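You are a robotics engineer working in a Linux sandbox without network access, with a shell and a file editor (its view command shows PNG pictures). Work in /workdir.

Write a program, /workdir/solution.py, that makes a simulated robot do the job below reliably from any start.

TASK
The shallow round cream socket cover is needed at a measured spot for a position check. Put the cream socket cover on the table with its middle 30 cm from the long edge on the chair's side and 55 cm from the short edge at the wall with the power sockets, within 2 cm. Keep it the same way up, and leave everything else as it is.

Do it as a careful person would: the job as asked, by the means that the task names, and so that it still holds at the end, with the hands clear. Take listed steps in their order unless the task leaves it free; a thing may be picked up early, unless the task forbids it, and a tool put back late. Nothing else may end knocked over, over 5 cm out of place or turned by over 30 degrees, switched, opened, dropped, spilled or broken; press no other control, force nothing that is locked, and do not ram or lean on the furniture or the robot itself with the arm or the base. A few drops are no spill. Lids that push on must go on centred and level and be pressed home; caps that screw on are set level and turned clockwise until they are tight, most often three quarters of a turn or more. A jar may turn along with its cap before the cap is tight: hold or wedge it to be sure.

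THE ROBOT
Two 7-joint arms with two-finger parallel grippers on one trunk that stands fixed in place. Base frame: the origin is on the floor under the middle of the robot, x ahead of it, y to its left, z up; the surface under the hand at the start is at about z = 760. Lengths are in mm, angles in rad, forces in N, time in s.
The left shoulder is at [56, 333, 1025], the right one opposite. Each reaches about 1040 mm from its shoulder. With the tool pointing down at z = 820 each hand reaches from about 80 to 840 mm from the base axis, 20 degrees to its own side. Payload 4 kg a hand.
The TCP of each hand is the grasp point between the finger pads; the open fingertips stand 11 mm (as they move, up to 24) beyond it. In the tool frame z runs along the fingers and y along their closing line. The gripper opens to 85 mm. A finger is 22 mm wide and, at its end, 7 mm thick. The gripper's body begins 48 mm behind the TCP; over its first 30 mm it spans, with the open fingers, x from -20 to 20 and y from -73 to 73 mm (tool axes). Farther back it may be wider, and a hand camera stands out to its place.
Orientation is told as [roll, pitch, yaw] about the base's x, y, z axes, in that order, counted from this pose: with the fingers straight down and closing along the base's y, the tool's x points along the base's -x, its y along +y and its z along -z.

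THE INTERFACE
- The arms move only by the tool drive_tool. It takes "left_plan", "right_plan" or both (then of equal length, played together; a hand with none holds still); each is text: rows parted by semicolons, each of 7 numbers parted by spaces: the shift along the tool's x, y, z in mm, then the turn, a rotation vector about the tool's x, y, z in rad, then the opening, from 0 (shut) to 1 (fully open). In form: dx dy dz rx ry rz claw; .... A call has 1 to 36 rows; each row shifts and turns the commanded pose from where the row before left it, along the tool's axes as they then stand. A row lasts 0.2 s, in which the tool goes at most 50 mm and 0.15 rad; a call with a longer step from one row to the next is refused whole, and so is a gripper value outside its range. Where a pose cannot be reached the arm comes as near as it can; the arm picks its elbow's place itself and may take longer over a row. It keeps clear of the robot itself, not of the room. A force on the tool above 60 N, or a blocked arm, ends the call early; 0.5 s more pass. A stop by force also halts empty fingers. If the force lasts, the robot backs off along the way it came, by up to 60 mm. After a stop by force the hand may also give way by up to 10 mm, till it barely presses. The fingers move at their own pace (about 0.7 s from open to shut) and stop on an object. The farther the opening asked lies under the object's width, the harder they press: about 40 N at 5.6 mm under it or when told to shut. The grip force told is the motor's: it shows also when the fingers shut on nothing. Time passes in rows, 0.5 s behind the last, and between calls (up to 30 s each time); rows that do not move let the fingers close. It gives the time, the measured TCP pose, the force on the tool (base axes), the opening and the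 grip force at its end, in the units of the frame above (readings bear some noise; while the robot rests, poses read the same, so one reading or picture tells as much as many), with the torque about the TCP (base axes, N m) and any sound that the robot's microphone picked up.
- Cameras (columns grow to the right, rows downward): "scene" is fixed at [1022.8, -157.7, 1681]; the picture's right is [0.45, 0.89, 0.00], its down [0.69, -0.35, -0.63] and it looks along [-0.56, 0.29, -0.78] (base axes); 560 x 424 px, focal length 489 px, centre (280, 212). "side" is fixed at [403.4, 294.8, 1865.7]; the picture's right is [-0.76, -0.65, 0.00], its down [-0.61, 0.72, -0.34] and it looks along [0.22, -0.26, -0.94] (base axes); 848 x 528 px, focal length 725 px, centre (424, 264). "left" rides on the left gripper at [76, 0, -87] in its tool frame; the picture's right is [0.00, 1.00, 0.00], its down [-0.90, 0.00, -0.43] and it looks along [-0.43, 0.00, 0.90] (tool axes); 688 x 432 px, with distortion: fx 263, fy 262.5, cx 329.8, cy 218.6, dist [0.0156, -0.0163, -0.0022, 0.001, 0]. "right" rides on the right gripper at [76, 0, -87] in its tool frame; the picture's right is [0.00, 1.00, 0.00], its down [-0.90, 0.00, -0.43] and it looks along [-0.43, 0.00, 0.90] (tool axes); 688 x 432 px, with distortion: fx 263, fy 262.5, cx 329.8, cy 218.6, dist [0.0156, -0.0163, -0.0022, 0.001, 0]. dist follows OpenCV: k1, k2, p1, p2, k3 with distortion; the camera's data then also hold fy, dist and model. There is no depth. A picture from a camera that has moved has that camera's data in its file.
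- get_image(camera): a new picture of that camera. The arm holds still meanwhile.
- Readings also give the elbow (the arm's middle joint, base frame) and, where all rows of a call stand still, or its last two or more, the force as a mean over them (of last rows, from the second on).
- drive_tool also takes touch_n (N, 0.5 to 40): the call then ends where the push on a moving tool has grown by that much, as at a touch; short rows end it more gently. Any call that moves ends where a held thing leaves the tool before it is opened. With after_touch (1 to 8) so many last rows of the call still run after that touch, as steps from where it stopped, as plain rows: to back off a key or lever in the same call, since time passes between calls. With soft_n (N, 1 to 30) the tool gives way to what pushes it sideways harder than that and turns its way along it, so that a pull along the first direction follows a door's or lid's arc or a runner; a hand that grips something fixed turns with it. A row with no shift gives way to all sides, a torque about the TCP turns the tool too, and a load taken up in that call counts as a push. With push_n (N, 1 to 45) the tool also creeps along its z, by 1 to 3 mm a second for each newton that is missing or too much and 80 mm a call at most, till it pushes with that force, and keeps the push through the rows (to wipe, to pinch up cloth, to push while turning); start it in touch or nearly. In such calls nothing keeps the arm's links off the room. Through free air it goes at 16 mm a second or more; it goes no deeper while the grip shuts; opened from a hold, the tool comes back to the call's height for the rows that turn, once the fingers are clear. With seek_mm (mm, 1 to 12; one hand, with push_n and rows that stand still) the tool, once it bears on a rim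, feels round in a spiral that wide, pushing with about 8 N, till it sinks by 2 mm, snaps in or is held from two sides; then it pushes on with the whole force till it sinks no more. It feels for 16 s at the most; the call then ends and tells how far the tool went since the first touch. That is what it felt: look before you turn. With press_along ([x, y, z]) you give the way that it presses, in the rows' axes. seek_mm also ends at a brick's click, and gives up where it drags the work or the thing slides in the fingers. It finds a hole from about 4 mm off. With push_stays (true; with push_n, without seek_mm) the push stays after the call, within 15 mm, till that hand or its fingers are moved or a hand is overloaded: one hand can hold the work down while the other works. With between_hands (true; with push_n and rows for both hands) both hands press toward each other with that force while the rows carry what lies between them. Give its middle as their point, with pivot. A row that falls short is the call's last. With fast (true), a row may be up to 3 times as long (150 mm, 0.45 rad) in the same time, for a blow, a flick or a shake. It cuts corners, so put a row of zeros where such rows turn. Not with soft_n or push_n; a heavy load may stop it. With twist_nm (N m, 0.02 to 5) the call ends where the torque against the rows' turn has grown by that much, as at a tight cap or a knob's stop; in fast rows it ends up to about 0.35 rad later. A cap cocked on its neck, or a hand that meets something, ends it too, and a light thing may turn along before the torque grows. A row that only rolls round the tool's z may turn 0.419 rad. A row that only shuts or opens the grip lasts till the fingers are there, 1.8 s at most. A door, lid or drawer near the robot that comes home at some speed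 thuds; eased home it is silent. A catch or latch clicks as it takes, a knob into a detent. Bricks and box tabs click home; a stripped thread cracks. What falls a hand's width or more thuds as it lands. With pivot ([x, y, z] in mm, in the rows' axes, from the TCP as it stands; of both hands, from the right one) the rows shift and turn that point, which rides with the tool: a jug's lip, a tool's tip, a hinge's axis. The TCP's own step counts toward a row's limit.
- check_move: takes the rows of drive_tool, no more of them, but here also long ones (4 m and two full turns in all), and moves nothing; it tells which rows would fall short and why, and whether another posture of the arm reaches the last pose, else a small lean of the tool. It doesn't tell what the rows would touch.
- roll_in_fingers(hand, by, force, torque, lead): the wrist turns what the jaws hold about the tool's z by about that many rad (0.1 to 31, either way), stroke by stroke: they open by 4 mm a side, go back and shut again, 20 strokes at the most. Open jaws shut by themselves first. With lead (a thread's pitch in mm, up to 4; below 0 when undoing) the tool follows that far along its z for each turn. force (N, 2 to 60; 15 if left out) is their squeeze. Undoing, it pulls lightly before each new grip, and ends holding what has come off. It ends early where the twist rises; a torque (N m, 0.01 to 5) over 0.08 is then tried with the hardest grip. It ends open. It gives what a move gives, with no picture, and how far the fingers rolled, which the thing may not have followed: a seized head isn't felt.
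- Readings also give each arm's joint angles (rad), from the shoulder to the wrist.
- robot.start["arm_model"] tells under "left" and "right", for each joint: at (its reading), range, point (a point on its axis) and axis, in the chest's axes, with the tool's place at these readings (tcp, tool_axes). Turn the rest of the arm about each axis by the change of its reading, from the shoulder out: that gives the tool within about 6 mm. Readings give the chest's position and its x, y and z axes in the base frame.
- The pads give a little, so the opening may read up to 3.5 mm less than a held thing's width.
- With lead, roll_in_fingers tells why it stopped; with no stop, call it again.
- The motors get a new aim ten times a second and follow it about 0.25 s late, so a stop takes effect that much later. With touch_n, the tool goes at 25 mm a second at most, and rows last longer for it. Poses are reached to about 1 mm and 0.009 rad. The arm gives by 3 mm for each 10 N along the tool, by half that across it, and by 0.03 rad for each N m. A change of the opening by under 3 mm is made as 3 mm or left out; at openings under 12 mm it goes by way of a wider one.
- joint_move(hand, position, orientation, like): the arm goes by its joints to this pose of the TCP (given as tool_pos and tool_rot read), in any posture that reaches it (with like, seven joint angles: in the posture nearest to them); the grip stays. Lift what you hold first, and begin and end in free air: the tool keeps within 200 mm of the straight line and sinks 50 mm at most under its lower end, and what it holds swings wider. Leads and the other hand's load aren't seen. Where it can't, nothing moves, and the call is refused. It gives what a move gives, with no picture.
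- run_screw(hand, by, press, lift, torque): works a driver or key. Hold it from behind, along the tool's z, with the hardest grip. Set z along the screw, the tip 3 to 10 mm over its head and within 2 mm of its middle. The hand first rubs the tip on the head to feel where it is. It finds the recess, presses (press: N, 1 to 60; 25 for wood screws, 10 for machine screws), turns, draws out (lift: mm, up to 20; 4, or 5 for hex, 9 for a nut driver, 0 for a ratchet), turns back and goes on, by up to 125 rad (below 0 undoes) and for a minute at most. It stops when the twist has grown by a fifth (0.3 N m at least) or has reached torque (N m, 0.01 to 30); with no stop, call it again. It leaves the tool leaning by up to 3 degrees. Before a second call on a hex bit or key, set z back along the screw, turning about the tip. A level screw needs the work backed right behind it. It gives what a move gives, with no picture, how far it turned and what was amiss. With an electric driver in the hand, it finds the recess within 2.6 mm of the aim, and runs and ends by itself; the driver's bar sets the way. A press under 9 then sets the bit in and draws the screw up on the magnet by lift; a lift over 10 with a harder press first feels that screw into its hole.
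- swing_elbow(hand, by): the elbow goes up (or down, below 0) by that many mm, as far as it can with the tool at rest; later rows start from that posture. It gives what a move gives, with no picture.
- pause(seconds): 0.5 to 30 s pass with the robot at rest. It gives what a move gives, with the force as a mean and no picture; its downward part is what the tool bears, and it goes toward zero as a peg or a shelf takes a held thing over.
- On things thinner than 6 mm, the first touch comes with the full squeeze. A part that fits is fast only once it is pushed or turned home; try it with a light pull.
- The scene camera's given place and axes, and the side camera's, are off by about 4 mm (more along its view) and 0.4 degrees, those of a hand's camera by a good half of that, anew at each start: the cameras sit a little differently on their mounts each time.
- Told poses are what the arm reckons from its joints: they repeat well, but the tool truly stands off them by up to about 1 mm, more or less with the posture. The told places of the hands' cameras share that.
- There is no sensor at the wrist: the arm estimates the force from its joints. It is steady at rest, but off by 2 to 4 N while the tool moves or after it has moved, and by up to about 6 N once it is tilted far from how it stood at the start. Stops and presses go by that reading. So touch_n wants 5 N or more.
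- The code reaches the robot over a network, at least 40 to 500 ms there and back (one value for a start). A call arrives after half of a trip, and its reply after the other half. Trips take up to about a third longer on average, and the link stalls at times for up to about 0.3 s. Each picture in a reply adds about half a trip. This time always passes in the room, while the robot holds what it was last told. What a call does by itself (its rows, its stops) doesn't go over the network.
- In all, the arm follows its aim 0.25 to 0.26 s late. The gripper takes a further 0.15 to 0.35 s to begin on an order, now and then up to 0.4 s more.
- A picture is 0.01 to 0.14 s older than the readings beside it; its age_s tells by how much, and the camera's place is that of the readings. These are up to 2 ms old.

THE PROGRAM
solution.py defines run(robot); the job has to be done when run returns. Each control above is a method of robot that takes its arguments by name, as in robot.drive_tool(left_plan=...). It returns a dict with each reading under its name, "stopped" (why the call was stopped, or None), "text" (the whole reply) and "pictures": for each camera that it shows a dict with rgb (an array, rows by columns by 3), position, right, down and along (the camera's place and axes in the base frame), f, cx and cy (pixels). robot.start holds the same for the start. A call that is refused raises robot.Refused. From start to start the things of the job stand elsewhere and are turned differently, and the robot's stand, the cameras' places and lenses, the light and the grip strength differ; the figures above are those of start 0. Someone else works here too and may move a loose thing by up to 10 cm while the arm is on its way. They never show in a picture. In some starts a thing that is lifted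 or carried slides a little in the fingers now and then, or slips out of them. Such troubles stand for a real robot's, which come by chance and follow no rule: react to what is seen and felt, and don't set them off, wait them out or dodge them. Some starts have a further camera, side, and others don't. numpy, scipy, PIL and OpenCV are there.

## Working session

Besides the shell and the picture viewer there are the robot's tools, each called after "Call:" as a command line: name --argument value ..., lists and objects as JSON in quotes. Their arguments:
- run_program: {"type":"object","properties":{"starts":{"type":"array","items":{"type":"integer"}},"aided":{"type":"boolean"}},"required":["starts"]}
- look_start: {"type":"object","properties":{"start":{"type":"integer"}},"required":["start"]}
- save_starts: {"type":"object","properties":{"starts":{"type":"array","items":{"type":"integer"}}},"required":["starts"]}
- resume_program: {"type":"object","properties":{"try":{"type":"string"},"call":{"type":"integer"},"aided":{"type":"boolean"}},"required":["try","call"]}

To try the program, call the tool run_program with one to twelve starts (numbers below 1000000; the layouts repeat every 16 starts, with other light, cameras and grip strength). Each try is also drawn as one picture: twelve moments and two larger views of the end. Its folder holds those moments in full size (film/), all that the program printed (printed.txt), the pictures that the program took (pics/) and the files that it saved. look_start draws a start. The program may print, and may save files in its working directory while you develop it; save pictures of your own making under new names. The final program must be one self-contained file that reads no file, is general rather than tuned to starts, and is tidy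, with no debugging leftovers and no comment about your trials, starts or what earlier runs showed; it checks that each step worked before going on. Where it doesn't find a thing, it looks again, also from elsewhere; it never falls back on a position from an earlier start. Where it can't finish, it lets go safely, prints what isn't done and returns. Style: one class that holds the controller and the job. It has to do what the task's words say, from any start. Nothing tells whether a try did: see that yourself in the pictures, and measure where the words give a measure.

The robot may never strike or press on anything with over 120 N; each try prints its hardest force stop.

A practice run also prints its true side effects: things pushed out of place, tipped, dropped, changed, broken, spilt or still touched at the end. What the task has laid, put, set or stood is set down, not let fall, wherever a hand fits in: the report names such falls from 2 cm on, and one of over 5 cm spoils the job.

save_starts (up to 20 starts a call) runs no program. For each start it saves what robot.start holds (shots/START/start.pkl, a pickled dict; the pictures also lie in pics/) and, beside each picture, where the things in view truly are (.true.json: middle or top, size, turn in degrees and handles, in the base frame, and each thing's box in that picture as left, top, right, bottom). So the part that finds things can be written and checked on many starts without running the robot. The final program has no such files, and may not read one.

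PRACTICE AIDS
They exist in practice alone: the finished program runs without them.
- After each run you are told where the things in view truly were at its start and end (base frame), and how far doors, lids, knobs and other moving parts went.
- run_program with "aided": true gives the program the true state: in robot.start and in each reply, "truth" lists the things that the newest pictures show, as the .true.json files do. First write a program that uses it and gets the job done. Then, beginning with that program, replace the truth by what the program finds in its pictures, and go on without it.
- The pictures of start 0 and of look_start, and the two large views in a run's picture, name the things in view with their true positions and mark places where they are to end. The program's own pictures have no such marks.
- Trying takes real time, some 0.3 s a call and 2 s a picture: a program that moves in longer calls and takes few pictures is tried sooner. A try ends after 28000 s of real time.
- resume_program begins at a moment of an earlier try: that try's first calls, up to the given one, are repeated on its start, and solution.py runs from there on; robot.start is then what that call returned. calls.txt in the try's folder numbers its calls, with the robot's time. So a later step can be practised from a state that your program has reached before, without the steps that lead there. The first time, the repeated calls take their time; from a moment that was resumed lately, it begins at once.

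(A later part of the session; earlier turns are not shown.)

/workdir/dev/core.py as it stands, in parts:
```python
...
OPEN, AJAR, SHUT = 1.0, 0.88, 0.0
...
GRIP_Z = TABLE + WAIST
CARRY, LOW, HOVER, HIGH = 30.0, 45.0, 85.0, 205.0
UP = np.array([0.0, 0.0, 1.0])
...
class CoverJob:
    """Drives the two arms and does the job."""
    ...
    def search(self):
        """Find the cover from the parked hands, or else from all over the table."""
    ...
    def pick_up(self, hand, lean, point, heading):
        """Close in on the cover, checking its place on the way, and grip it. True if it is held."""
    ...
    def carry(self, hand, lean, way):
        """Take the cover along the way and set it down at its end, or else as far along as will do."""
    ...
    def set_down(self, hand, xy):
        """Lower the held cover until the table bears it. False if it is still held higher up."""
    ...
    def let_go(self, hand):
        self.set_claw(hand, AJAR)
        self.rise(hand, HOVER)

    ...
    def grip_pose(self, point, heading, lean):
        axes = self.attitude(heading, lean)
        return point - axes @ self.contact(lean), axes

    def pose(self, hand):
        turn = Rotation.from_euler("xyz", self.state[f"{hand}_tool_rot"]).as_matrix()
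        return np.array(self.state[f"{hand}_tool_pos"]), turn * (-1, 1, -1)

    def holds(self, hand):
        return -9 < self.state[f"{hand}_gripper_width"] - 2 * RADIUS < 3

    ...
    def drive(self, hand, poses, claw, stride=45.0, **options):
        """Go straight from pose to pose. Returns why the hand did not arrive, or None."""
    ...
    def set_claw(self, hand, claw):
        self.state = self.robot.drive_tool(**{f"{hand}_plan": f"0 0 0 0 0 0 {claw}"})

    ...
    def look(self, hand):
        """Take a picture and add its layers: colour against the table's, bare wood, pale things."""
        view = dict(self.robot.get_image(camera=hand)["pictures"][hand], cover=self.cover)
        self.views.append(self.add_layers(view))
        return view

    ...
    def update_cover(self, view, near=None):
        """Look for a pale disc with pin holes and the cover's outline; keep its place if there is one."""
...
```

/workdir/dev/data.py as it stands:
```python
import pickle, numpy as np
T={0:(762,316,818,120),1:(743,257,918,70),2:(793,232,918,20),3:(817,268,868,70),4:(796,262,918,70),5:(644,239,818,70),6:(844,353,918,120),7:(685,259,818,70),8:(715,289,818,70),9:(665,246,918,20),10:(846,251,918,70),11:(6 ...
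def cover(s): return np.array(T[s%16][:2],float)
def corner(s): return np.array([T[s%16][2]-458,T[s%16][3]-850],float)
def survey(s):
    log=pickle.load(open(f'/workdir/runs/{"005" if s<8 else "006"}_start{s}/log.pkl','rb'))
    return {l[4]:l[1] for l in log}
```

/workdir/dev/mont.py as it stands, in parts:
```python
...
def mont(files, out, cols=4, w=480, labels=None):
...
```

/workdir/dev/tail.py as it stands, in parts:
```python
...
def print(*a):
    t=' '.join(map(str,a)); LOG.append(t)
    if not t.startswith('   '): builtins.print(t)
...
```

View /workdir/runs/018_start42/film.png

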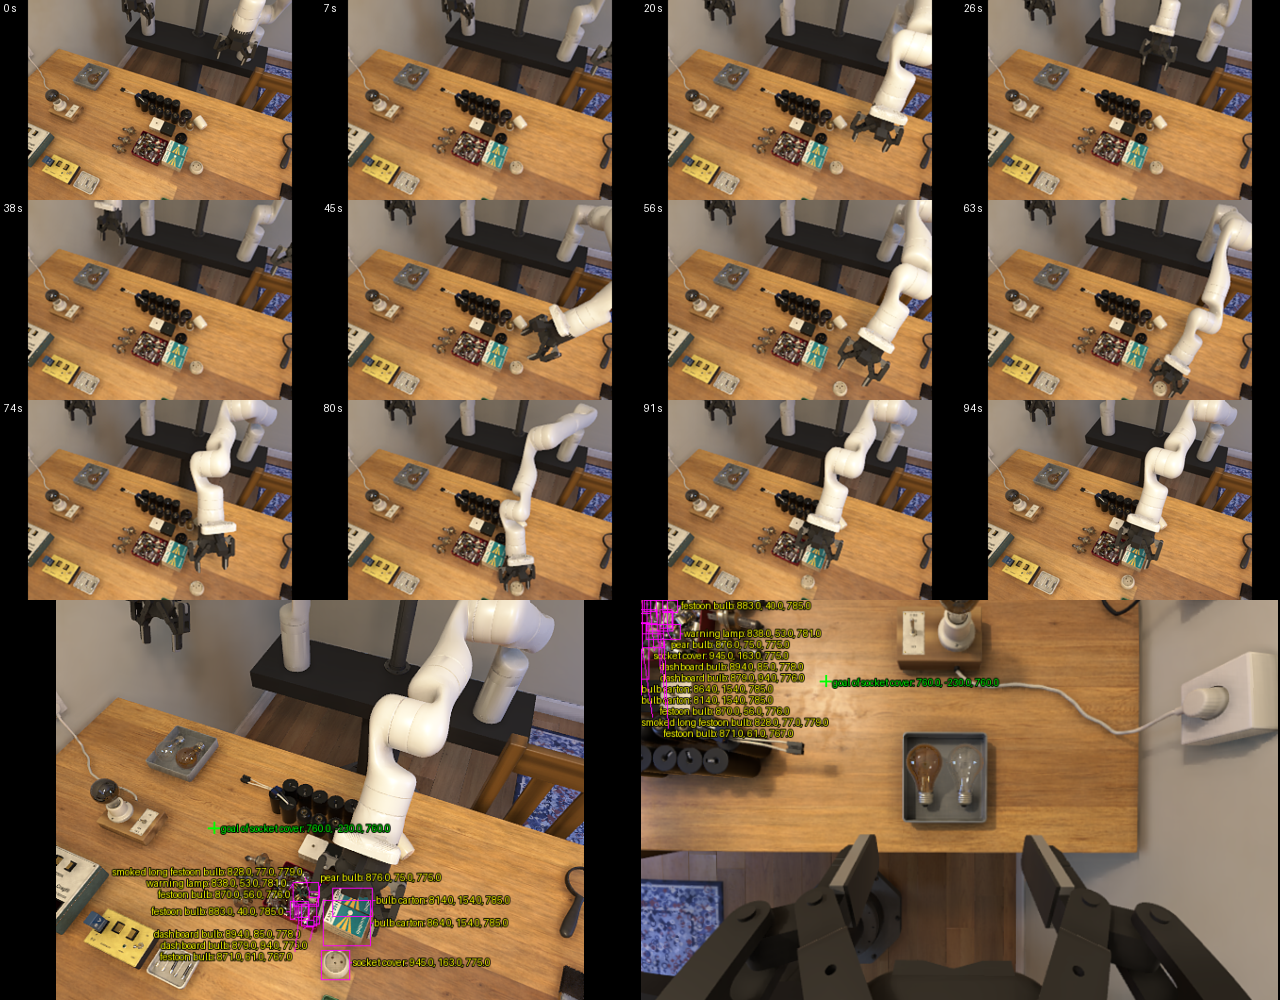

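```bash
cd /workdir && sed -E 's/ F \[[^]]*\]//' runs/018_start42/log.txt | cut -c1-190 | sed -n '/Table corner/,$p'; cat dev/t5.py; python3 -c "
import json,glob
d=json.load(open(glob.glob('/workdir/shots/0/pics/*scene.true.json')[0]))
print(type(d), list(d)[:10])
k=list(d)[0]; print(str(d[k])[:1200])"
```

```text
Table corner [ 460. -782.], goal [ 759. -232.], cover [843. 254.].
The left hand takes the cover to [538. 240.].
   lean 40.0 headings [-60. -45. -45. -53. -53. -60. -75.] top 802.0
   [44.5] left drive err [-1.1  0.4  1.2] 0.4deg pos [832.8, 256.4, 990.4] w 75.2 q [-0.22, 1.08, -0.33, 0.52, -0.36, 1.28, 1.21] elbow [419.0, 417.0, 1226.0]  
   view 13 ([845.5, 255.2], 0.99)
   [46.2] left drive err [1.5 0.4 2.4] 0.2deg pos [845.3, 258.6, 871.6] w 75.2 q [-0.24, 1.2, -0.34, 0.64, -0.37, 1.07, 1.34] elbow [439.0, 428.0, 1180.0]  
   view 14 ([844.9, 254.4], 1.0)
   [48.1] left drive err [-1.9 -1.1 -2.9] 0.3deg pos [841.3, 256.3, 826.3] w 75.2 q [-0.24, 1.24, -0.35, 0.7, -0.37, 0.99, 1.39] elbow [444.0, 432.0, 1164.0]  
   view 15 ([920.0, 293.2], 0.82)
The cover is not where it was.
   [49.2] left claw 0.88 pos [841.3, 256.5, 826.3] w 75.2 q [-0.24, 1.24, -0.35, 0.7, -0.37, 0.99, 1.39] elbow [444.0, 432.0, 1164.0]  
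   [50.1] left drive err [ 0.4 -0.4  1. ] 0.1deg pos [841.7, 256.1, 868.0] w 75.2 q [-0.24, 1.19, -0.35, 0.67, -0.36, 1.05, 1.34] elbow [437.0, 428.0, 1183.0]  
   view 16 False
   [51.6] left drive err [-0.3  0.1 -0.6] 0.1deg pos [834.2, 255.2, 986.4] w 75.2 q [-0.22, 1.08, -0.33, 0.52, -0.34, 1.28, 1.2] elbow [421.0, 415.0, 1224.0]  
   [53.8] left drive err [0.3 0.1 0.1] 0.5deg pos [848.2, 293.3, 1010.1] w 85.1 q [0.09, 0.96, 0.18, 0.54, -0.15, 1.21, -0.01] elbow [404.0, 303.0, 1266.0]  
   view 17 ([918.1, 290.2], 0.93)
The cover is at [918. 290.].
The left hand takes the cover to [537. 235.].
   lean 40.0 headings [-15. -30. -38. -45. -53. -53. -60. -75.] top 802.0
   [56.3] left drive err [ 0.   1.  -1.4] 0.2deg pos [914.7, 292.1, 987.8] w 75.2 q [-0.02, 0.98, -0.01, 0.69, -0.24, 0.8, 0.39] elbow [410.0, 344.0, 1258.0]  
   view 18 ([917.1, 290.1], 0.99)
   [58.1] left drive err [-0.1 -0.4  0.9] 0.4deg pos [913.6, 290.6, 870.1] w 75.2 q [-0.05, 1.08, -0.08, 0.88, -0.26, 0.53, 0.48] elbow [430.0, 354.0, 1224.0]  
   view 19 ([917.0, 290.2], 1.0)
   [60.1] left drive err [0.4 0.2 0.8] 0.2deg pos [914.0, 291.3, 830.0] w 75.2 q [-0.05, 1.13, -0.09, 0.9, -0.26, 0.45, 0.5] elbow [439.0, 356.0, 1205.0]  
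   view 20 ([916.9, 289.9], 1.0)
   [62.7] left drive{'touch_n': 8} err [-0.2  0.5 -0.2] 0.2deg pos [913.3, 291.3, 784.0] w 75.2 q [-0.06, 1.2, -0.12, 0.91, -0.26, 0.38, 0.52] elbow [450.0, 361.0, 1180.0]  
   view 21 ([916.8, 289.8], 0.96)
   [65.1] left claw 0.0 pos [913.5, 291.0, 786.9] w 54.8 q [-0.06, 1.19, -0.11, 0.91, -0.26, 0.38, 0.52] elbow [450.0, 359.0, 1181.0]  
   [66.1] left drive err [-0.3 -0.2 -3.2] 0.3deg pos [913.2, 290.8, 811.0] w 47.9 q [-0.05, 1.16, -0.09, 0.9, -0.25, 0.43, 0.5] elbow [444.0, 356.0, 1195.0]  
The cover slipped out.
   [67.7] left claw 0.88 pos [913.2, 291.0, 810.9] w 74.9 q [-0.05, 1.16, -0.09, 0.9, -0.25, 0.43, 0.5] elbow [444.0, 356.0, 1195.0]  
   [68.8] left drive err [-0.2  0.4  0. ] 0.0deg pos [913.0, 291.4, 867.0] w 74.9 q [-0.04, 1.08, -0.07, 0.88, -0.24, 0.53, 0.46] elbow [431.0, 352.0, 1223.0]  
   view 22 ([920.2, 277.8], 1.0)
   [70.3] left drive err [-1.1 -1.1 -0.6] 0.2deg pos [911.9, 290.3, 986.4] w 74.9 q [-0.02, 0.98, -0.02, 0.7, -0.22, 0.8, 0.37] elbow [409.0, 344.0, 1259.0]  
The cover is at [920. 278.].
The left hand takes the cover to [942. 163.].
   lean 40.0 headings [30. 15.  0.] top 802.0
   [73.8] left drive err [0.7 0.8 0.2] 0.5deg pos [896.2, 281.9, 989.4] w 74.9 q [0.35, 1.06, 0.56, 0.57, -0.05, 1.0, -0.71] elbow [409.0, 208.0, 1226.0]  
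   view 23 ([921.4, 276.9], 1.0)
   [75.2] left drive err [ 1.6 -0.5  3.4] 0.6deg pos [920.0, 274.6, 872.6] w 74.9 q [0.35, 1.24, 0.57, 0.56, -0.05, 0.86, -0.8] elbow [437.0, 198.0, 1159.0]  
   view 24 ([920.5, 276.2], 0.99)
   [77.2] left drive err [-1.8 -0.  -2.9] 0.5deg pos [915.6, 274.4, 826.3] w 74.9 q [0.36, 1.29, 0.56, 0.6, -0.05, 0.8, -0.82] elbow [441.0, 194.0, 1140.0]  
   view 25 ([920.8, 276.2], 1.0)
   [79.7] left drive{'touch_n': 8} err [-0.4 -0.2  0. ] 0.3deg pos [917.4, 274.2, 784.2] w 74.9 q [0.37, 1.35, 0.6, 0.62, -0.1, 0.73, -0.83] elbow [445.0, 187.0, 1116.0]  
   view 26 ([921.1, 276.2], 1.0)
   [81.7] left claw 0.0 pos [917.5, 274.2, 784.7] w 56.4 q [0.37, 1.34, 0.6, 0.62, -0.1, 0.73, -0.83] elbow [445.0, 187.0, 1116.0]  
   [82.7] left drive err [ 0.1  0.3 -0.3] 0.1deg pos [917.6, 274.5, 813.9] w 56.4 q [0.37, 1.3, 0.6, 0.61, -0.09, 0.77, -0.81] elbow [442.0, 190.0, 1132.0]  
   [85.2] left drive err [-0.3 -0.7 -1.6] 0.5deg pos [937.9, 162.4, 812.6] w 56.4 q [0.32, 1.27, 0.28, 0.65, -0.1, 0.56, -0.26] elbow [444.0, 210.0, 1149.0]  
   [86.0] left drive err [-0.6  0.6  0.1] 0.1deg pos [937.6, 163.7, 799.3] w 56.4 q [0.32, 1.28, 0.28, 0.65, -0.1, 0.54, -0.26] elbow [446.0, 209.0, 1143.0]  
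   [87.4] left drive{'touch_n': 6} err [ 1.  -0.5  3.4] 0.2deg pos [939.2, 162.6, 784.6] w 56.4 q [0.31, 1.31, 0.28, 0.64, -0.1, 0.52, -0.27] elbow [449.0, 209.0, 1132.0]  
   [88.6] left claw 0.88 pos [938.3, 162.9, 781.2] w 74.9 q [0.32, 1.31, 0.28, 0.65, -0.1, 0.51, -0.27] elbow [449.0, 209.0, 1131.0]  
   [89.6] left drive err [ 0.   0.8 -0.2] 0.2deg pos [938.3, 163.7, 866.8] w 74.9 q [0.31, 1.2, 0.27, 0.61, -0.09, 0.66, -0.25] elbow [436.0, 216.0, 1175.0]  
   view 27 ([943.4, 163.7], 0.92)
   [91.1] left drive err [ 0.8 -0.2  0.6] 0.0deg pos [921.6, 167.9, 987.6] w 74.9 q [0.3, 1.06, 0.26, 0.54, -0.08, 0.87, -0.22] elbow [413.0, 227.0, 1230.0]  
The cover is at [943. 164.].
Not done: the cover is not confirmed at its spot, because neither hand can reach it.
   [93.0] left claw 0.88 pos [921.5, 167.5, 987.2] w 74.9 q [0.3, 1.06, 0.26, 0.54, -0.08, 0.87, -0.22] elbow [413.0, 227.0, 1230.0]  
   [94.2] right claw 0.88 pos [520.3, -438.6, 1080.5] w 75.2 q [-0.16, 0.1, 0.18, 1.74, -0.19, 0.9, 0.42] elbow [101.0, -342.0, 1443.0]  
import sys,pickle,time; sys.path.insert(0,'/workdir')
import numpy as np, cv2, solution as S
from data import *; from mont import mont
class R: pass
def job(s):
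    r=R(); r.start=pickle.load(open(f'/workdir/shots/{s%16}/start.pkl','rb')); return S.CoverJob(r)
def draw(j,legs):
    grid=j.lattice(j.corner+(-100,200),j.corner+(560,1350),S.CELL)
    H=j.relief(grid); im=cv2.resize(cv2.applyColorMap((H[::-1,::-1]*2.6).astype(np.uint8),cv2.COLORMAP_JET),None,fx=4,fy=4,interpolation=0)
    top=grid[-1,-1]+2.5
    px=lambda p:(int((top[1]-p[1])*.8),int((top[0]-p[0])*.8))
    for hand,lean,way in legs:
        col=(255,255,255) if hand=='left' else (255,0,255)
        for i,(p,h) in enumerate(way):
            cv2.circle(im,px(p),2,col,-1)
            if i%4==0 or i==len(way)-1:
                t,A=j.grip_pose(p,h,lean)
                cv2.line(im,px(p+A[:,1]*45),px(p-A[:,1]*45),col,1); cv2.line(im,px(p),px(p+25*np.array([np.cos(h),np.sin(h),0])),(0,255,0),1)
        for p,_ in (way[0],way[-1]): cv2.circle(im,px(p),23,col,1)
    return im
if __name__=='__main__':
  ims=[]
  for s in map(int,sys.argv[1:]):
    j=job(s); d=survey(s); t=time.time()
    j.views=[j.add_layers(dict(p)) for p in d.values()]
    j.measure_table(); ok=j.update_cover(j.views[1]) or j.update_cover(j.views[-1]); print(s,'corner err',(j.corner-corner(s)).round(1),'goal err',(j.goal-corner(s)-(300,550)).round(1),'cover',ok,(j.cover-cover(s)).round(1),round(time.time()-t,1))
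    for v in j.views: v['cover']=j.cover
    legs=[]
    for k in range(3):
        t=time.time(); leg=j.plan_leg(); legs.append(leg); j.cover=leg[2][-1][0][:2]
        print('   ',leg[0],np.degrees(leg[1]),np.degrees([h for p,h in leg[2]][::4]).round(),max(p[2] for p,h in leg[2]),round(time.time()-t,1))
        if np.linalg.norm(j.cover-j.goal)<1: break
    ims.append(draw(j,legs))
  mont(ims,'o.png',cols=2,w=920,labels=sys.argv[1:])Traceback (most recent call last):
  File "<string>", line 3, in <module>
    d=json.load(open(glob.glob('/workdir/shots/0/pics/*scene.true.json')[0]))
                     ~~~~~~~~~~~~~~~~~~~~~~~~~~~~~~~~~~~~~~~~~~~~~~~~~~~^^^
IndexError: list index out of range
```

```bash
cd /workdir && python3 - <<'EOF'
import glob,re,numpy as np
rows=[]
for f in sorted(glob.glob('runs/009*/log.txt')+glob.glob('runs/018*/log.txt')):
    L=open(f).read().split('\n'); lean=None; prev=None
    for i,l in enumerate(L):
        m=re.search(r'lean ([\d.]+) headings',l)
        if m: lean=float(m[1])
        m=re.search(r'pos (\[.*?\]) w ([\d.]+) F (\[.*?\])',l)
        if m:
            cur=(np.array(eval(m[1])),float(m[2]),np.array(eval(m[3])))
            if 'claw 0.0' in l:
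                n=re.search(r' w ([\d.]+)',L[i+1])
                rows.append((round(lean),f[5:16],cur[0].round(1).tolist(),(cur[0]-prev[0]).round(1).tolist(),cur[1],n and n[1],(cur[2]-prev[2]).round(1).tolist()))
            prev=cur
for r in sorted(rows): print(*r)
EOF
ls runs/018_start42/pics | grep left.png | tr '\n' ' '; ls shots/0 shots/0/* | head -30; cat dev/data.py dev/mont.py
```

```text
0 009_start29 [435.3, 241.7, 782.0] [0.0, -0.1, 0.4] 57.0 57.0 [0.0, -0.3, 0.2]
0 009_start29 [637.4, 261.3, 780.7] [0.0, -0.2, 0.3] 57.0 57.0 [-0.4, 1.2, -0.8]
0 009_start31 [444.5, -162.3, 781.7] [0.2, -0.4, 0.8] 56.8 56.8 [-0.2, 0.0, 0.0]
0 009_start31 [735.9, 325.7, 782.8] [0.5, -0.4, 0.9] 56.3 55.7 [-0.1, 0.3, 2.2]
0 018_start32 [458.4, -202.0, 781.8] [0.1, -0.5, 0.9] 56.5 56.5 [-0.1, 0.3, 0.5]
0 018_start32 [688.0, 348.0, 781.7] [0.0, -0.2, 1.3] 56.8 56.8 [0.0, -0.1, -0.5]
0 018_start39 [412.9, 170.3, 781.3] [0.1, 0.1, 0.4] 56.8 56.8 [0.0, 0.0, -0.1]
0 018_start39 [685.8, 261.2, 782.1] [0.0, -0.2, 0.7] 56.4 56.4 [-0.8, -0.3, 2.1]
0 018_start40 [437.4, 239.1, 781.8] [0.0, 0.1, 1.1] 56.4 56.4 [-0.1, -0.3, -0.3]
0 018_start40 [718.7, 292.2, 781.7] [0.2, 0.1, 0.9] 56.4 56.4 [0.3, 0.1, 1.8]
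0 018_start41 [567.4, 219.6, 781.0] [0.0, -0.4, 0.9] 56.9 56.9 [0.1, 0.3, -0.2]
0 018_start43 [434.1, 235.9, 780.6] [-0.1, 0.1, 0.2] 55.9 55.9 [-0.1, -0.2, 0.1]
0 018_start43 [748.5, 259.5, 781.6] [0.6, 0.7, 0.4] 56.7 56.7 [-0.3, 0.0, -0.6]
10 009_start18 [552.4, 220.4, 781.9] [0.5, 0.6, 0.9] 56.3 56.3 [-0.2, -1.0, 1.7]
10 009_start18 [793.5, 232.8, 781.6] [0.2, 0.1, 0.5] 56.3 56.3 [0.5, 0.4, 1.6]
10 009_start20 [546.0, -214.5, 782.4] [0.1, 0.0, 0.5] 56.0 56.0 [0.0, 0.0, 0.1]
10 009_start20 [797.1, 262.8, 782.4] [-0.1, -0.1, 0.7] 56.5 56.5 [0.5, 0.1, 1.2]
10 009_start26 [533.7, 226.5, 782.1] [0.0, 0.2, 0.2] 56.8 56.8 [0.0, 0.0, 0.2]
10 018_start38 [530.6, 243.0, 781.7] [-0.1, 1.0, 0.3] 56.0 56.0 [0.8, -1.0, -1.5]
10 018_start41 [521.1, -163.3, 782.2] [0.0, 0.0, 0.4] 56.9 56.9 [0.2, 0.0, 0.0]
10 018_start41 [756.1, 278.3, 782.8] [0.5, -0.4, 1.1] 55.9 55.9 [-0.4, 0.7, 1.9]
10 018_start44 [536.7, 238.8, 782.8] [-0.3, -0.4, 1.3] 56.3 56.3 [2.0, 0.2, 1.8]
30 009_start26 [842.8, 249.3, 783.8] [0.1, 0.0, 0.3] 56.4 56.4 [0.1, 0.4, -0.1]
30 018_start38 [889.3, 306.3, 783.8] [-0.6, -0.3, 0.7] 56.0 56.0 [0.0, -0.2, 0.2]
30 018_start44 [830.2, 252.5, 784.5] [0.4, 0.2, 0.6] 56.9 56.9 [0.0, 0.1, 2.3]
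40 009_start26 [840.8, 252.3, 784.2] [0.0, 0.4, -0.5] 56.4 44.8 [-0.4, 0.2, -0.8]
40 018_start42 [913.5, 291.0, 786.9] [0.2, -0.3, 2.9] 54.8 47.9 [0.3, -0.4, 2.9]
40 018_start42 [917.5, 274.2, 784.7] [0.1, 0.0, 0.5] 56.4 56.4 [-0.1, 0.3, -0.2]
000_left.png 009_left.png 014_left.png 017_left.png 019_left.png 022_left.png 024_left.png 039_left.png 041_left.png 043_left.png 047_left.png 050_left.png 053_left.png 055_left.png 057_left.png 060_left.png 066_left.png 069_left.png 072_left.png 074_left.png 077_left.png 086_left.png shots/0/start.pkl

shots/0:
pics
start.pkl

shots/0/pics:
000_left.json
000_left.png
000_right.json
000_right.png
000_scene.json
000_scene.png
000_side.json
000_side.png
import pickle, numpy as np
T={0:(762,316,818,120),1:(743,257,918,70),2:(793,232,918,20),3:(817,268,868,70),4:(796,262,918,70),5:(644,239,818,70),6:(844,353,918,120),7:(685,259,818,70),8:(715,289,818,70),9:(665,246,918,20),10:(846,251,918,70),11:(659,246,818,70),12:(833,252,918,70),13:(634,262,818,70),14:(733,204,868,20),15:(688,298,818,120)}
def cover(s): return np.array(T[s%16][:2],float)
def corner(s): return np.array([T[s%16][2]-458,T[s%16][3]-850],float)
def survey(s):
    log=pickle.load(open(f'/workdir/runs/{"005" if s<8 else "006"}_start{s}/log.pkl','rb'))
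    return {l[4]:l[1] for l in log}
import sys, cv2, numpy as np, os
def mont(files, out, cols=4, w=480, labels=None):
    ims=[]
    for i,f in enumerate(files):
        im=cv2.imread(f) if isinstance(f,str) else f
        if im is None: im=np.zeros((300,480,3),np.uint8)
        h=int(im.shape[0]*w/im.shape[1])
        im=cv2.resize(im,(w,h),interpolation=cv2.INTER_AREA)
        cv2.putText(im,str(labels[i] if labels else i),(5,20),0,0.7,(0,255,255),2)
        ims.append(im)
    H=max(i.shape[0] for i in ims)
    ims=[np.pad(i,((0,H-i.shape[0]),(0,0),(0,0))) for i in ims]
    while len(ims)%cols: ims.append(np.zeros_like(ims[0]))
    cv2.imwrite(out,np.vstack([np.hstack(ims[i:i+cols]) for i in range(0,len(ims),cols)]))
if __name__=='__main__':
    for c in ['scene','side','left','right']:
        mont([f'shots/{s}/pics/000_{c}.png' for s in range(16)],f'dev/m_{c}.png')
```

```bash
cd /workdir && grep -n -B3 -A4 'w 44.8' runs/009_start26/log.txt | cut -c1-260; head -34 runs/018_start44/calls.txt | tail -8; python3 - <<'EOF'
import sys; sys.path.insert(0,'/workdir/dev')
from mont import mont
mont([f'/workdir/runs/018_start42/pics/{n}_left.png' for n in ('057','060','074','077')],'/workdir/dev/o.png',cols=2,w=688,labels=['057','060','074','077'])
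EOF
```

```text
29-   [55.6] left drive{'touch_n': 8} err [-0.7 -0.1  0.5] 0.1deg pos [840.8, 251.9, 784.7] w 75.2 F [0.5, 1.2, 0.2] q [-0.16, 1.27, -0.08, 0.72, -0.7, 0.99, 1.54] elbow [456.0, 400.0, 1149.0]  
30-   view 16 ([843.7, 249.3], 1.0)
31-   [58.0] left claw 0.0 pos [840.8, 252.3, 784.2] w 56.4 F [0.1, 1.4, -0.6] q [-0.16, 1.27, -0.08, 0.72, -0.7, 0.99, 1.54] elbow [456.0, 401.0, 1149.0]  
32:   [59.3] left drive err [0.3 0.  0.1] 0.1deg pos [841.1, 252.3, 814.3] w 44.8 F [0.3, -0.8, -0.3] q [-0.16, 1.23, -0.08, 0.72, -0.68, 1.02, 1.51] elbow [450.0, 399.0, 1166.0] stopped in row 2 (left hand): the held thing left the tool; the commanded pose is
33-The carry ended early: stopped in row 2 (left hand): the held thing left the tool; the commanded pose is now the measured one
34-The cover slipped out.
35-   [61.0] left claw 0.88 pos [841.0, 252.4, 814.1] w 74.8 F [-0.1, -0.6, -0.4] q [-0.16, 1.23, -0.08, 0.72, -0.68, 1.02, 1.51] elbow [450.0, 399.0, 1166.0]  
36-   [62.9] left drive err [-0.3 -0.3 -0.4] 0.0deg pos [840.7, 252.1, 866.6] w 74.8 F [1.6, -0.3, -1.3] q [-0.16, 1.17, -0.07, 0.69, -0.66, 1.1, 1.44] elbow [441.0, 396.0, 1191.0]  
27 41.1 s get_image
28 42.9 s drive_tool
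29 43.1 s get_image
30 45.5 s drive_tool
31 50.0 s drive_tool
32 50.3 s get_image
33 51.9 s drive_tool
34 52.1 s get_image
```

View /workdir/dev/o.png

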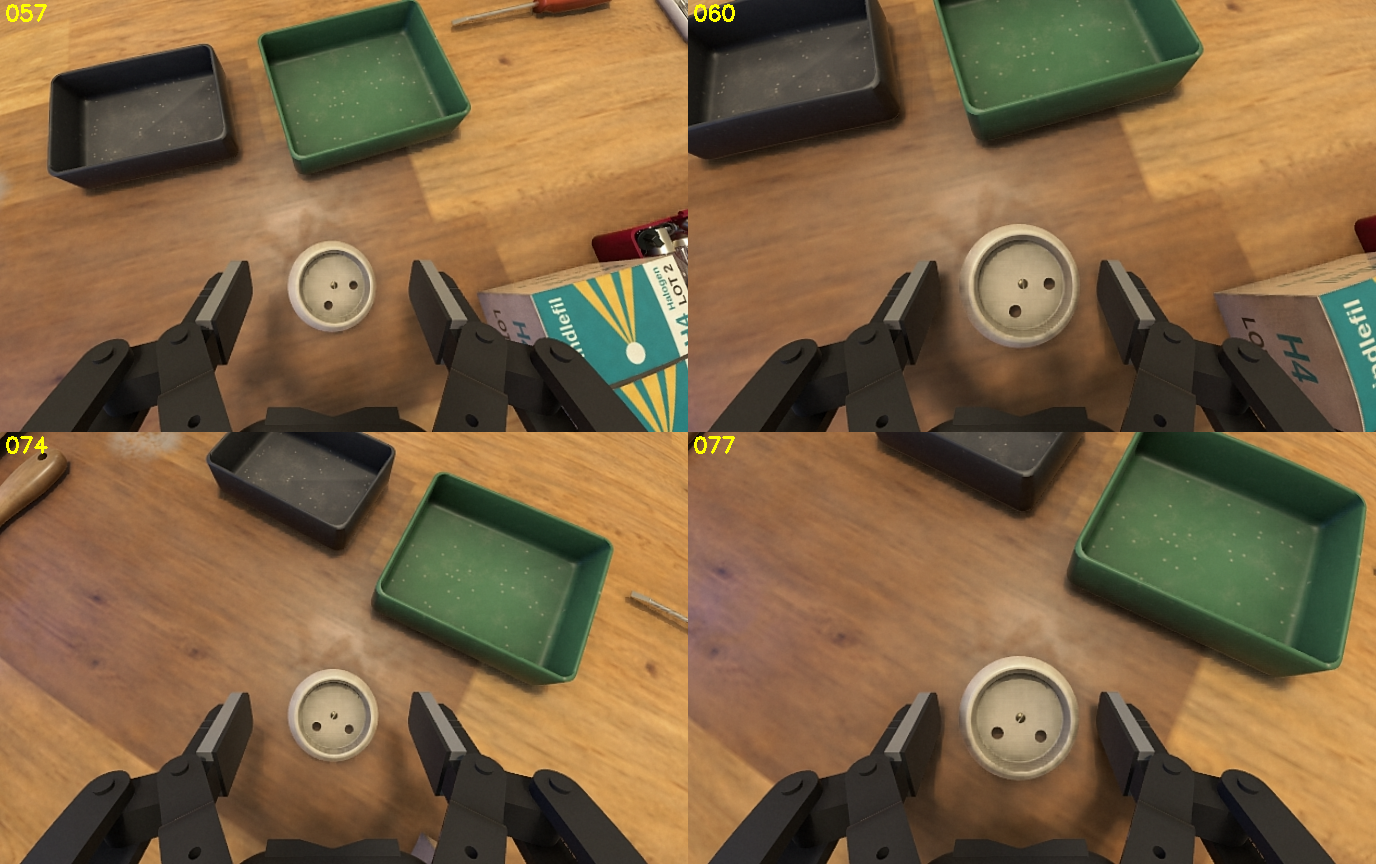

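```bash
cd /workdir && cat > dev/exp.py <<'EOF'

def run(robot):
    import pickle
    s0=dict(robot.start)
    if 'arm_model' not in s0: s0['arm_model']=pickle.load(open('/workdir/shots/0/start.pkl','rb'))['arm_model']
    class R:
        start=s0
        def __getattr__(self,k): return getattr(robot,k)
    j=CoverJob(R()); h='left'; j.cover=np.array([831.,253.])
    L=np.radians(30); H=np.radians(-60)
    assert j.pick_up(h,L,np.append(j.cover,0),H)
    home=np.array([860.,340.,GRIP_Z+CARRY])
    j.carry(h,L,[(np.append(j.cover,GRIP_Z+CARRY),H),(home,0.)]); j.let_go(h); j.update_cover(j.look(h),j.cover)
    for lean,dx,dz in TRIALS:
        L=np.radians(lean)
        j.drive(h,[j.grip_pose(np.append(j.cover,GRIP_Z+LOW),0,L)],AJAR)
        ok=j.update_cover(j.look(h),j.cover); j.views.clear()
        c=j.cover.copy()
        p,A=j.grip_pose(np.append(c+(dx,0),GRIP_Z+dz),0,L)
        st=j.drive(h,[(p,A)],AJAR,touch_n=8); z0=j.pose(h)[0][2]
        j.set_claw(h,SHUT); w0=j.state['left_gripper_width']; z1=j.pose(h)[0][2]
        st2=j.drive(h,[(p+30*UP,A)],SHUT,stride=15); w1=j.state['left_gripper_width']
        z2=np.nan
        if j.holds(h):
            q=j.grip_pose(home,0,L)[0]+(dx,0,0)
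            j.drive(h,[(q,A)],SHUT,stride=25); w1=j.state['left_gripper_width']
            j.set_down(h,q[:2]); z2=j.pose(h)[0][2]
        j.let_go(h)
        print(lean,dx,dz,ok,'cover',c.round(1),'z aim %.1f'%p[2],'z',z0,'rise %.1f'%(z1-z0),'w',w0,w1,'down',z2,bool(st),bool(st2))
        if not j.update_cover(j.look(h),j.cover): print('lost'); 
EOF
(cat dev/core.py; echo 'TRIALS=[(l,dx,dz) for l in (40,30) for dz in (0,2,-2) for dx in (0,4,-4)]+[(40,0,0)]*3'; cat dev/exp.py) > solution.py
```

```text
(no output)
```

Call:
resume_program --try "018_start44" --call 30

```text
start 44: the program ran to its end; ended at 371 s after 247 calls; force stops 0; side effects: none; picture: runs/019_start44/film.png
truly, at the start (base frame, mm): 
truly, at the end (base frame, mm): socket cover middle [860.0, 340.0, 775.0], turned -172.0 degrees; oak table top [918.0, 70.0, 760.0], turned 0.0 degrees; lot two bulb carton flap middle [865.0, 196.0, 783.0], turned to 0.0 degrees (shut 0.0, open 170.0); lot one bulb carton flap middle [815.0, 195.0, 783.0], turned to 0.0 degrees (shut 0.0, open 170.0); bulb carton middle [864.0, 154.0, 785.0], turned -2.0 degrees; bulb carton middle [814.0, 154.0, 785.0], turned -1.0 degrees; socket cover middle [748.0, 150.0, 777.0], turned 0.0 degrees; sorting tray middle [1072.0, 390.0, 774.0], turned -1.0 degrees; sorting tray middle [1058.0, 230.0, 774.0], turned 2.0 degrees; brass lamp holder cap middle [675.0, 168.0, 804.0], turned 35.0 degrees; ceiling canopy middle [645.0, 210.0, 782.0], turned 146.0 degrees; slim festoon bulb middle [867.0, 99.0, 766.0], turned -2.0 degrees; dashboard bulb middle [824.0, 98.0, 769.0], turned 97.0 degrees; dashboard bulb middle [879.0, 94.0, 776.0], turned 156.0 degrees; brass lamp holder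 middle [675.0, 168.0, 780.0], turned 35.0 degrees; dashboard bulb middle [844.0, 95.0, 769.0], turned -134.0 degrees
truly, parts that move: black connector turns from -70 (shut) to 70 (open) degrees: -0 at the start, -0 to -0 on the way, -0 at the end; black connector lead second wire bend turns from -70 (shut) to 70 (open) degrees: -0 at the start, -0 to -0 on the way, -0 at the end; test lamp switch turns from -22 (shut) to 22 (open) degrees: -22 at the start, -22 to -22 on the way, -22 at the end; black connector lead first wire bend turns from -70 (shut) to 70 (open) degrees: -0 at the start, -0 to -0 on the way, -0 at the end; blue connector turns from -70 (shut) to 70 (open) degrees: -0 at the start, -0 to -0 on the way, -0 at the end; blue connector lead first wire bend turns from -70 (shut) to 70 (open) degrees: -0 at the start, -0 to -0 on the way, -0 at the end; lot one bulb carton flap turns from 0 (shut) to 170 (open) degrees: 0 at the start, 0 to 0 on the way, 0 at the end; lot two bulb carton flap turns from 0 (shut) to 170 (open) degrees: 0 at the start, 0 to 0 on the way, 0 at the end
40 0 0 True cover [862.4 339.4] z aim 784.2 z 783.5 rise 0.7 w 56.9 56.9 down 784.2 False False
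40 4 0 True cover [861.7 338. ] z aim 784.2 z 780.3 rise 2.5 w 56.3 56.3 down 783.0 False False
40 -4 0 True cover [861.1 338.2] z aim 784.2 z 781.0 rise 4.4 w 55.3 54.4 down 787.1 False False
40 0 2 True cover [865.  340.5] z aim 786.2 z 785.7 rise 3.3 w 54.7 54.4 down 790.0 False False
40 4 2 True cover [861.5 339.6] z aim 786.2 z 785.7 rise 2.9 w 54.4 54.4 down 788.7 False False
40 -4 2 True cover [860.  340.1] z aim 786.2 z 784.7 rise 3.7 w 54.7 54.4 down 789.5 False False
40 0 -2 True cover [861.5 340.9] z aim 782.2 z 779.1 rise 3.7 w 56.3 56.3 down 783.4 False False
40 4 -2 True cover [862.  338.7] z aim 782.2 z 782.8 rise 0.9 w 56.3 56.3 down 783.8 False False
40 -4 -2 True cover [860.9 338.6] z aim 782.2 z 779.3 rise 3.8 w 56.0 56.0 down 782.9 False False
30 0 0 True cover [862.3 339.3] z aim 783.5 z 784.0 rise 0.0 w 56.3 56.0 down 783.8 False False
30 4 0 True cover [860.7 339.3] z aim 783.5 z 785.2 rise -0.4 w 56.0 56.0 down 784.5 False False
30 -4 0 True cover [860.1 339.8] z aim 783.5 z 780.1 rise 5.1 w 55.3 54.4 down 787.2 False False
30 0 2 True cover [864.2 339.1] z aim 785.5 z 781.7 rise 1.8 w 56.0 56.0 down 783.5 False False
30 4 2 True cover [862.5 338.5] z aim 785.5 z 781.1 rise 2.3 w 56.0 56.0 down 783.5 False False
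30 -4 2 True cover [862.5 338.5] z aim 785.5 z 781.1 rise 2.2 w 56.0 56.0 down 783.4 False False
30 0 -2 True cover [861.7 339.4] z aim 781.5 z 778.6 rise 4.9 w 56.0 56.0 down 783.6 False False
30 4 -2 True cover [861.  339.2] z aim 781.5 z 779.2 rise 4.4 w 56.0 56.0 down 783.4 False False
30 -4 -2 True cover [861.7 339.3] z aim 781.5 z 778.9 rise 4.2 w 56.0 56.0 down 783.5 False False
40 0 0 True cover [861.3 339.6] z aim 784.2 z 784.8 rise 0.1 w 56.3 56.0 down 784.7 False False
40 0 0 True cover [860.8 339.6] z aim 784.2 z 780.6 rise 2.6 w 56.0 56.0 down 783.3 False False
40 0 0 True cover [861.8 338.3] z aim 784.2 z 783.9 rise 0.3 w 56.3 56.3 down 784.0 False False
```

```bash
cd /workdir && python3 - <<'EOF'
p='dev/core.py'
s=open(p).read()
a='''        view = dict(self.robot.get_image(camera=hand)["pictures"][hand], cover=self.cover)
'''
b='''        self.state = self.robot.get_image(camera=hand)
        view = dict(self.state["pictures"][hand], cover=self.cover)
'''
assert s.count(a)==1
open(p,'w').write(s.replace(a,b))
EOF
(cat dev/core.py; echo 'TRIALS=[(40,dx,-3) for dx in (-6,-4,-2,0,2,4,6,8,10)]+[(30,dx,-2.5) for dx in (-6,-4,-2,0,2,4,6,8,10)]+[(20,dx,-1.7) for dx in (-5,0,7)]+[(10,dx,-.8) for dx in (-5,0,6)]+[(0,dx,0) for dx in (-6,0,6)]'; cat dev/exp.py) > solution.py
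```

```text
(no output)
```

Call:
resume_program --try "018_start44" --call 30

```text
start 44: the program crashed; ended at 48 s after 2 calls; force stops 0; side effects: none; picture: runs/020_start44/film.png
truly, at the start (base frame, mm): 
truly, at the end (base frame, mm): socket cover middle [833.0, 252.0, 775.0], turned 141.0 degrees; oak table top [918.0, 70.0, 760.0], turned 0.0 degrees; lot one bulb carton flap middle [815.0, 195.0, 783.0], turned to 0.0 degrees (shut 0.0, open 170.0); lot two bulb carton flap middle [865.0, 196.0, 783.0], turned to 0.0 degrees (shut 0.0, open 170.0); bulb carton middle [814.0, 154.0, 785.0], turned -1.0 degrees; bulb carton middle [864.0, 154.0, 785.0], turned -2.0 degrees; brass lamp holder cap middle [675.0, 168.0, 804.0], turned 35.0 degrees; socket cover middle [748.0, 150.0, 777.0], turned 0.0 degrees; brown lamp holder cap middle [672.0, 128.0, 805.0], turned -160.0 degrees; brass lamp holder middle [675.0, 168.0, 780.0], turned 35.0 degrees; ceiling canopy middle [645.0, 210.0, 782.0], turned 146.0 degrees; side light bulb middle [805.0, 93.0, 777.0], turned -79.0 degrees; dashboard bulb middle [824.0, 98.0, 769.0], turned 97.0 degrees; side light bulb middle [802.0, 94.0, 767.0], turned 96.0 degrees; dashboard bulb middle [844.0, 95.0, 769.0], turned -134.0 degrees; smoked long festoon bulb middle [828.0, 77.0, 779.0], turned 108.0 degrees
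truly, parts that move: black connector turns from -70 (shut) to 70 (open) degrees: -0 at the start, -0 to -0 on the way, -0 at the end; black connector lead second wire bend turns from -70 (shut) to 70 (open) degrees: -0 at the start, -0 to -0 on the way, -0 at the end; test lamp switch turns from -22 (shut) to 22 (open) degrees: -22 at the start, -22 to -22 on the way, -22 at the end; black connector lead first wire bend turns from -70 (shut) to 70 (open) degrees: -0 at the start, -0 to -0 on the way, -0 at the end; lot one bulb carton flap turns from 0 (shut) to 170 (open) degrees: 0 at the start, 0 to 0 on the way, 0 at the end; lot two bulb carton flap turns from 0 (shut) to 170 (open) degrees: 0 at the start, 0 to 0 on the way, 0 at the end
Traceback (most recent call last):
  File "solution.py", line 638, in run
    assert j.pick_up(h,L,np.append(j.cover,0),H)
           ~~~~~~~~~^^^^^^^^^^^^^^^^^^^^^^^^^^^^
  File "solution.py", line 170, in pick_up
    elif self.drive(hand, [(position, axes)], AJAR, stride=height / 2):
         ~~~~~~~~~~^^^^^^^^^^^^^^^^^^^^^^^^^^^^^^^^^^^^^^^^^^^^^^^^^^^
  File "solution.py", line 281, in drive
    position, axes = self.pose(hand)
                     ~~~~~~~~~^^^^^^
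  File "solution.py", line 266, in pose
    turn = Rotation.from_euler("xyz", self.state[f"{hand}_tool_rot"]).as_matrix()
                                      ~~~~~~~~~~^^^^^^^^^^^^^^^^^^^^
KeyError: 'left_tool_rot'
```

```bash
cd /workdir && python3 - <<'EOF'
p='dev/core.py'
s=open(p).read()
a='''        view = dict(self.robot.get_image(camera=hand)["pictures"][hand], cover=self.cover)
'''
b='''        self.state = self.robot.get_image(camera=hand)
        view = dict(self.state["pictures"][hand], cover=self.cover)
'''
assert s.count(b)==1
open(p,'w').write(s.replace(b,a))
EOF
grep -h "touch_n': 8" runs/009*/log.txt runs/018*/log.txt | sed -E 's/.*err (\[[^]]*\]).*/\1/' | tr '\n' ' '
sed -i 's/GRIP_Z+LOW),0,L)\],AJAR)/GRIP_Z+LOW),0,L)],AJAR,stride=20); j.set_claw(h,AJAR)/' dev/exp.py
(cat dev/core.py; echo 'TRIALS=[(40,dx,-3) for dx in (-6,-4,-2,0,2,4,6,8,10)]+[(30,dx,-2.5) for dx in (-6,-4,-2,0,2,4,6,8,10)]+[(20,dx,-1.7) for dx in (-5,0,7)]+[(10,dx,-.8) for dx in (-5,0,6)]+[(0,dx,0) for dx in (-6,0,6)]'; sed 's/for lean,dx,dz in TRIALS:/for lean,dx,dz in TRIALS:\n        home[0]=860 if lean>30 else 840 if lean==30 else 790/; s/        L=np.radians(lean)/        L=np.radians(lean)/' dev/exp.py) > solution.py
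python3 - <<'EOF'
import re
s=open('/workdir/solution.py').read()
s=s.replace("[(20,dx,-1.7) for dx in (-5,0,7)]+[(10,dx,-.8) for dx in (-5,0,6)]+[(0,dx,0) for dx in (-6,0,6)]","[(25,2,-2),(20,1,-1.7)]+[(20,dx,-1.7) for dx in (-5,0,7)]+[(10,dx,-.8) for dx in (-5,0,6)]+[(0,dx,0) for dx in (-6,0,6)]")
s=s.replace("860 if lean>30 else 840 if lean==30 else 790","860 if lean>30 else 840 if lean==30 else 790 if lean>20 else 730")
open('/workdir/solution.py','w').write(s)
EOF
```

```text
[-0.8  0.5 -0.7] [-0.2 -1.  -0.8] [-0.1  0.  -0.1] [-0.2 -0.2  0.1] [-0.7 -0.1  0.5] [-0.  -0.5 -0. ] [-0.3 -0.8  0.1] [-0.3 -0.3 -0.6] [-0.1  0.3  0.6] [-0.2  0.8  0.9] [-0.1  1.  -0.1] [-0.6  0.3 -0.6] [ 0.6 -0.1 -0.1] [-0.3  0.1 -0.4] [-0.  -1.  -0.4] [-0.1  0.4  0.4] [-0.3  0.1 -0.1] [-0.3 -0.1 -0.2] [-0.3  1.2 -0.3] [-0.3  1.  -0.1] [ 0.7  1.1 -0.9] [-0.3 -0.2  0. ] [-0.2  0.5 -0.2] [-0.4 -0.2  0. ] [-0.7 -0.3  0.2] [ 0.  -0.2 -0.6] [-0.6 -0.3  0.4] [ 0.2 -0.  -0.3] 
```

Call:
resume_program --try "018_start44" --call 30

```text
start 44: the program ran to its end; ended at 509 s after 364 calls; force stops 0; side effects: none; picture: runs/021_start44/film.png
truly, at the start (base frame, mm): 
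truly, at the end (base frame, mm): socket cover middle [730.0, 339.0, 775.0], turned -171.0 degrees; oak table top [918.0, 70.0, 760.0], turned 0.0 degrees; ceiling canopy middle [645.0, 210.0, 782.0], turned 146.0 degrees; lot one bulb carton flap middle [815.0, 195.0, 783.0], turned to 0.0 degrees (shut 0.0, open 170.0); brass lamp holder cap middle [675.0, 168.0, 804.0], turned 35.0 degrees; brass lamp holder middle [675.0, 168.0, 780.0], turned 35.0 degrees; socket cover middle [748.0, 150.0, 777.0], turned 0.0 degrees; lot two bulb carton flap middle [865.0, 196.0, 783.0], turned to 0.0 degrees (shut 0.0, open 170.0); bulb carton middle [814.0, 154.0, 785.0], turned -1.0 degrees; brown lamp holder cap middle [672.0, 128.0, 805.0], turned -160.0 degrees; brown lamp holder middle [672.0, 128.0, 780.0], turned -160.0 degrees; bulb carton middle [864.0, 154.0, 785.0], turned -2.0 degrees; bell lamp holder cap middle [623.0, 133.0, 804.0], turned 50.0 degrees; bell lamp holder middle [623.0, 133.0, 780.0], turned 50.0 degrees; domed lamp holder cap middle [668.0, 91.0, 806.0], turned 12.0 degrees; domed lamp holder middle [668.0, 91.0, 781.0], turned 12.0 degrees
truly, parts that move: black connector turns from -70 (shut) to 70 (open) degrees: -0 at the start, -0 to -0 on the way, -0 at the end; black connector lead second wire bend turns from -70 (shut) to 70 (open) degrees: -0 at the start, -0 to -0 on the way, -0 at the end; test lamp switch turns from -22 (shut) to 22 (open) degrees: -22 at the start, -22 to -22 on the way, -22 at the end; black connector lead first wire bend turns from -70 (shut) to 70 (open) degrees: -0 at the start, -0 to -0 on the way, -0 at the end; lot one bulb carton flap turns from 0 (shut) to 170 (open) degrees: 0 at the start, 0 to 0 on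 the way, 0 at the end; lot two bulb carton flap turns from 0 (shut) to 170 (open) degrees: 0 at the start, 0 to 0 on the way, 0 at the end
e 2.1 w 56.9 56.9 down 782.8 False False
40 2 -3 True cover [860.6 338.9] z aim 781.2 z 781.4 rise 1.6 w 56.9 56.9 down 783.0 False False
40 4 -3 True cover [861.1 338.4] z aim 781.2 z 780.2 rise 2.9 w 56.3 56.3 down 783.1 False False
40 6 -3 True cover [860.3 339.5] z aim 781.2 z 782.1 rise 0.9 w 56.0 56.0 down 783.1 False False
40 8 -3 True cover [859.4 339.3] z aim 781.2 z 780.7 rise 2.4 w 55.6 55.6 down 783.2 False False
40 10 -3 True cover [860.2 339.6] z aim 781.2 z 781.2 rise 1.9 w 55.3 55.3 down 783.3 False False
30 -6 -2.5 True cover [859.7 339.9] z aim 781.0 z 780.9 rise 5.6 w 54.7 54.4 down 787.4 False False
30 -4 -2.5 True cover [839.1 339.6] z aim 781.0 z 780.9 rise 5.4 w 54.7 54.4 down 787.9 False False
30 -2 -2.5 True cover [841.  338.5] z aim 781.0 z 781.0 rise 5.8 w 54.7 54.4 down 787.8 False False
30 0 -2.5 True cover [841.2 339. ] z aim 781.0 z 780.4 rise 6.3 w 55.3 54.7 down 787.1 False False
30 2 -2.5 True cover [840.6 340. ] z aim 781.0 z 781.0 rise 2.3 w 56.3 56.3 down 783.5 False False
30 4 -2.5 True cover [840.  338.8] z aim 781.0 z 780.5 rise 3.1 w 56.0 56.0 down 783.7 False False
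30 6 -2.5 True cover [840.9 338.7] z aim 781.0 z 780.3 rise 3.2 w 56.0 56.0 down 783.3 False False
30 8 -2.5 True cover [840.1 339. ] z aim 781.0 z 780.4 rise 3.3 w 55.6 55.6 down 784.1 False False
30 10 -2.5 True cover [840.1 338.5] z aim 781.0 z 780.9 rise 3.6 w 54.7 54.7 down 784.5 False False
25 2 -2 True cover [840.2 339.3] z aim 781.1 z 781.0 rise 2.5 w 56.0 56.0 down 783.5 False False
20 1 -1.7 True cover [789.6 339.1] z aim 781.0 z 781.1 rise 1.9 w 56.0 56.0 down 783.0 False False
20 -5 -1.7 True cover [730.3 338.4] z aim 781.0 z 780.5 rise 2.7 w 56.0 54.4 down 786.9 False False
20 0 -1.7 True cover [730.7 339.5] z aim 781.0 z 781.1 rise 5.0 w 54.7 54.4 down 787.6 False False
20 7 -1.7 True cover [729.9 339.4] z aim 781.0 z 780.1 rise 3.1 w 56.0 56.0 down 783.2 False False
10 -5 -0.8 True cover [729.2 338.6] z aim 781.0 z 780.9 rise 1.3 w 56.0 56.0 down 782.3 False False
10 0 -0.8 True cover [729.7 339.2] z aim 781.0 z 779.9 rise 2.2 w 56.0 56.0 down 782.1 False False
10 6 -0.8 True cover [730.1 338.2] z aim 781.0 z 780.4 rise 1.8 w 56.0 56.0 down 782.4 False False
0 -6 0 True cover [730.4 337.8] z aim 781.0 z 781.0 rise 0.9 w 56.3 56.3 down 781.5 False False
0 0 0 True cover [731.1 338. ] z aim 781.0 z 780.6 rise 0.5 w 56.0 56.0 down 781.0 False False
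0 6 0 True cover [730.6 338.4] z aim 781.0 z 780.5 rise 0.2 w 56.0 56.0 down 780.8 False False
```

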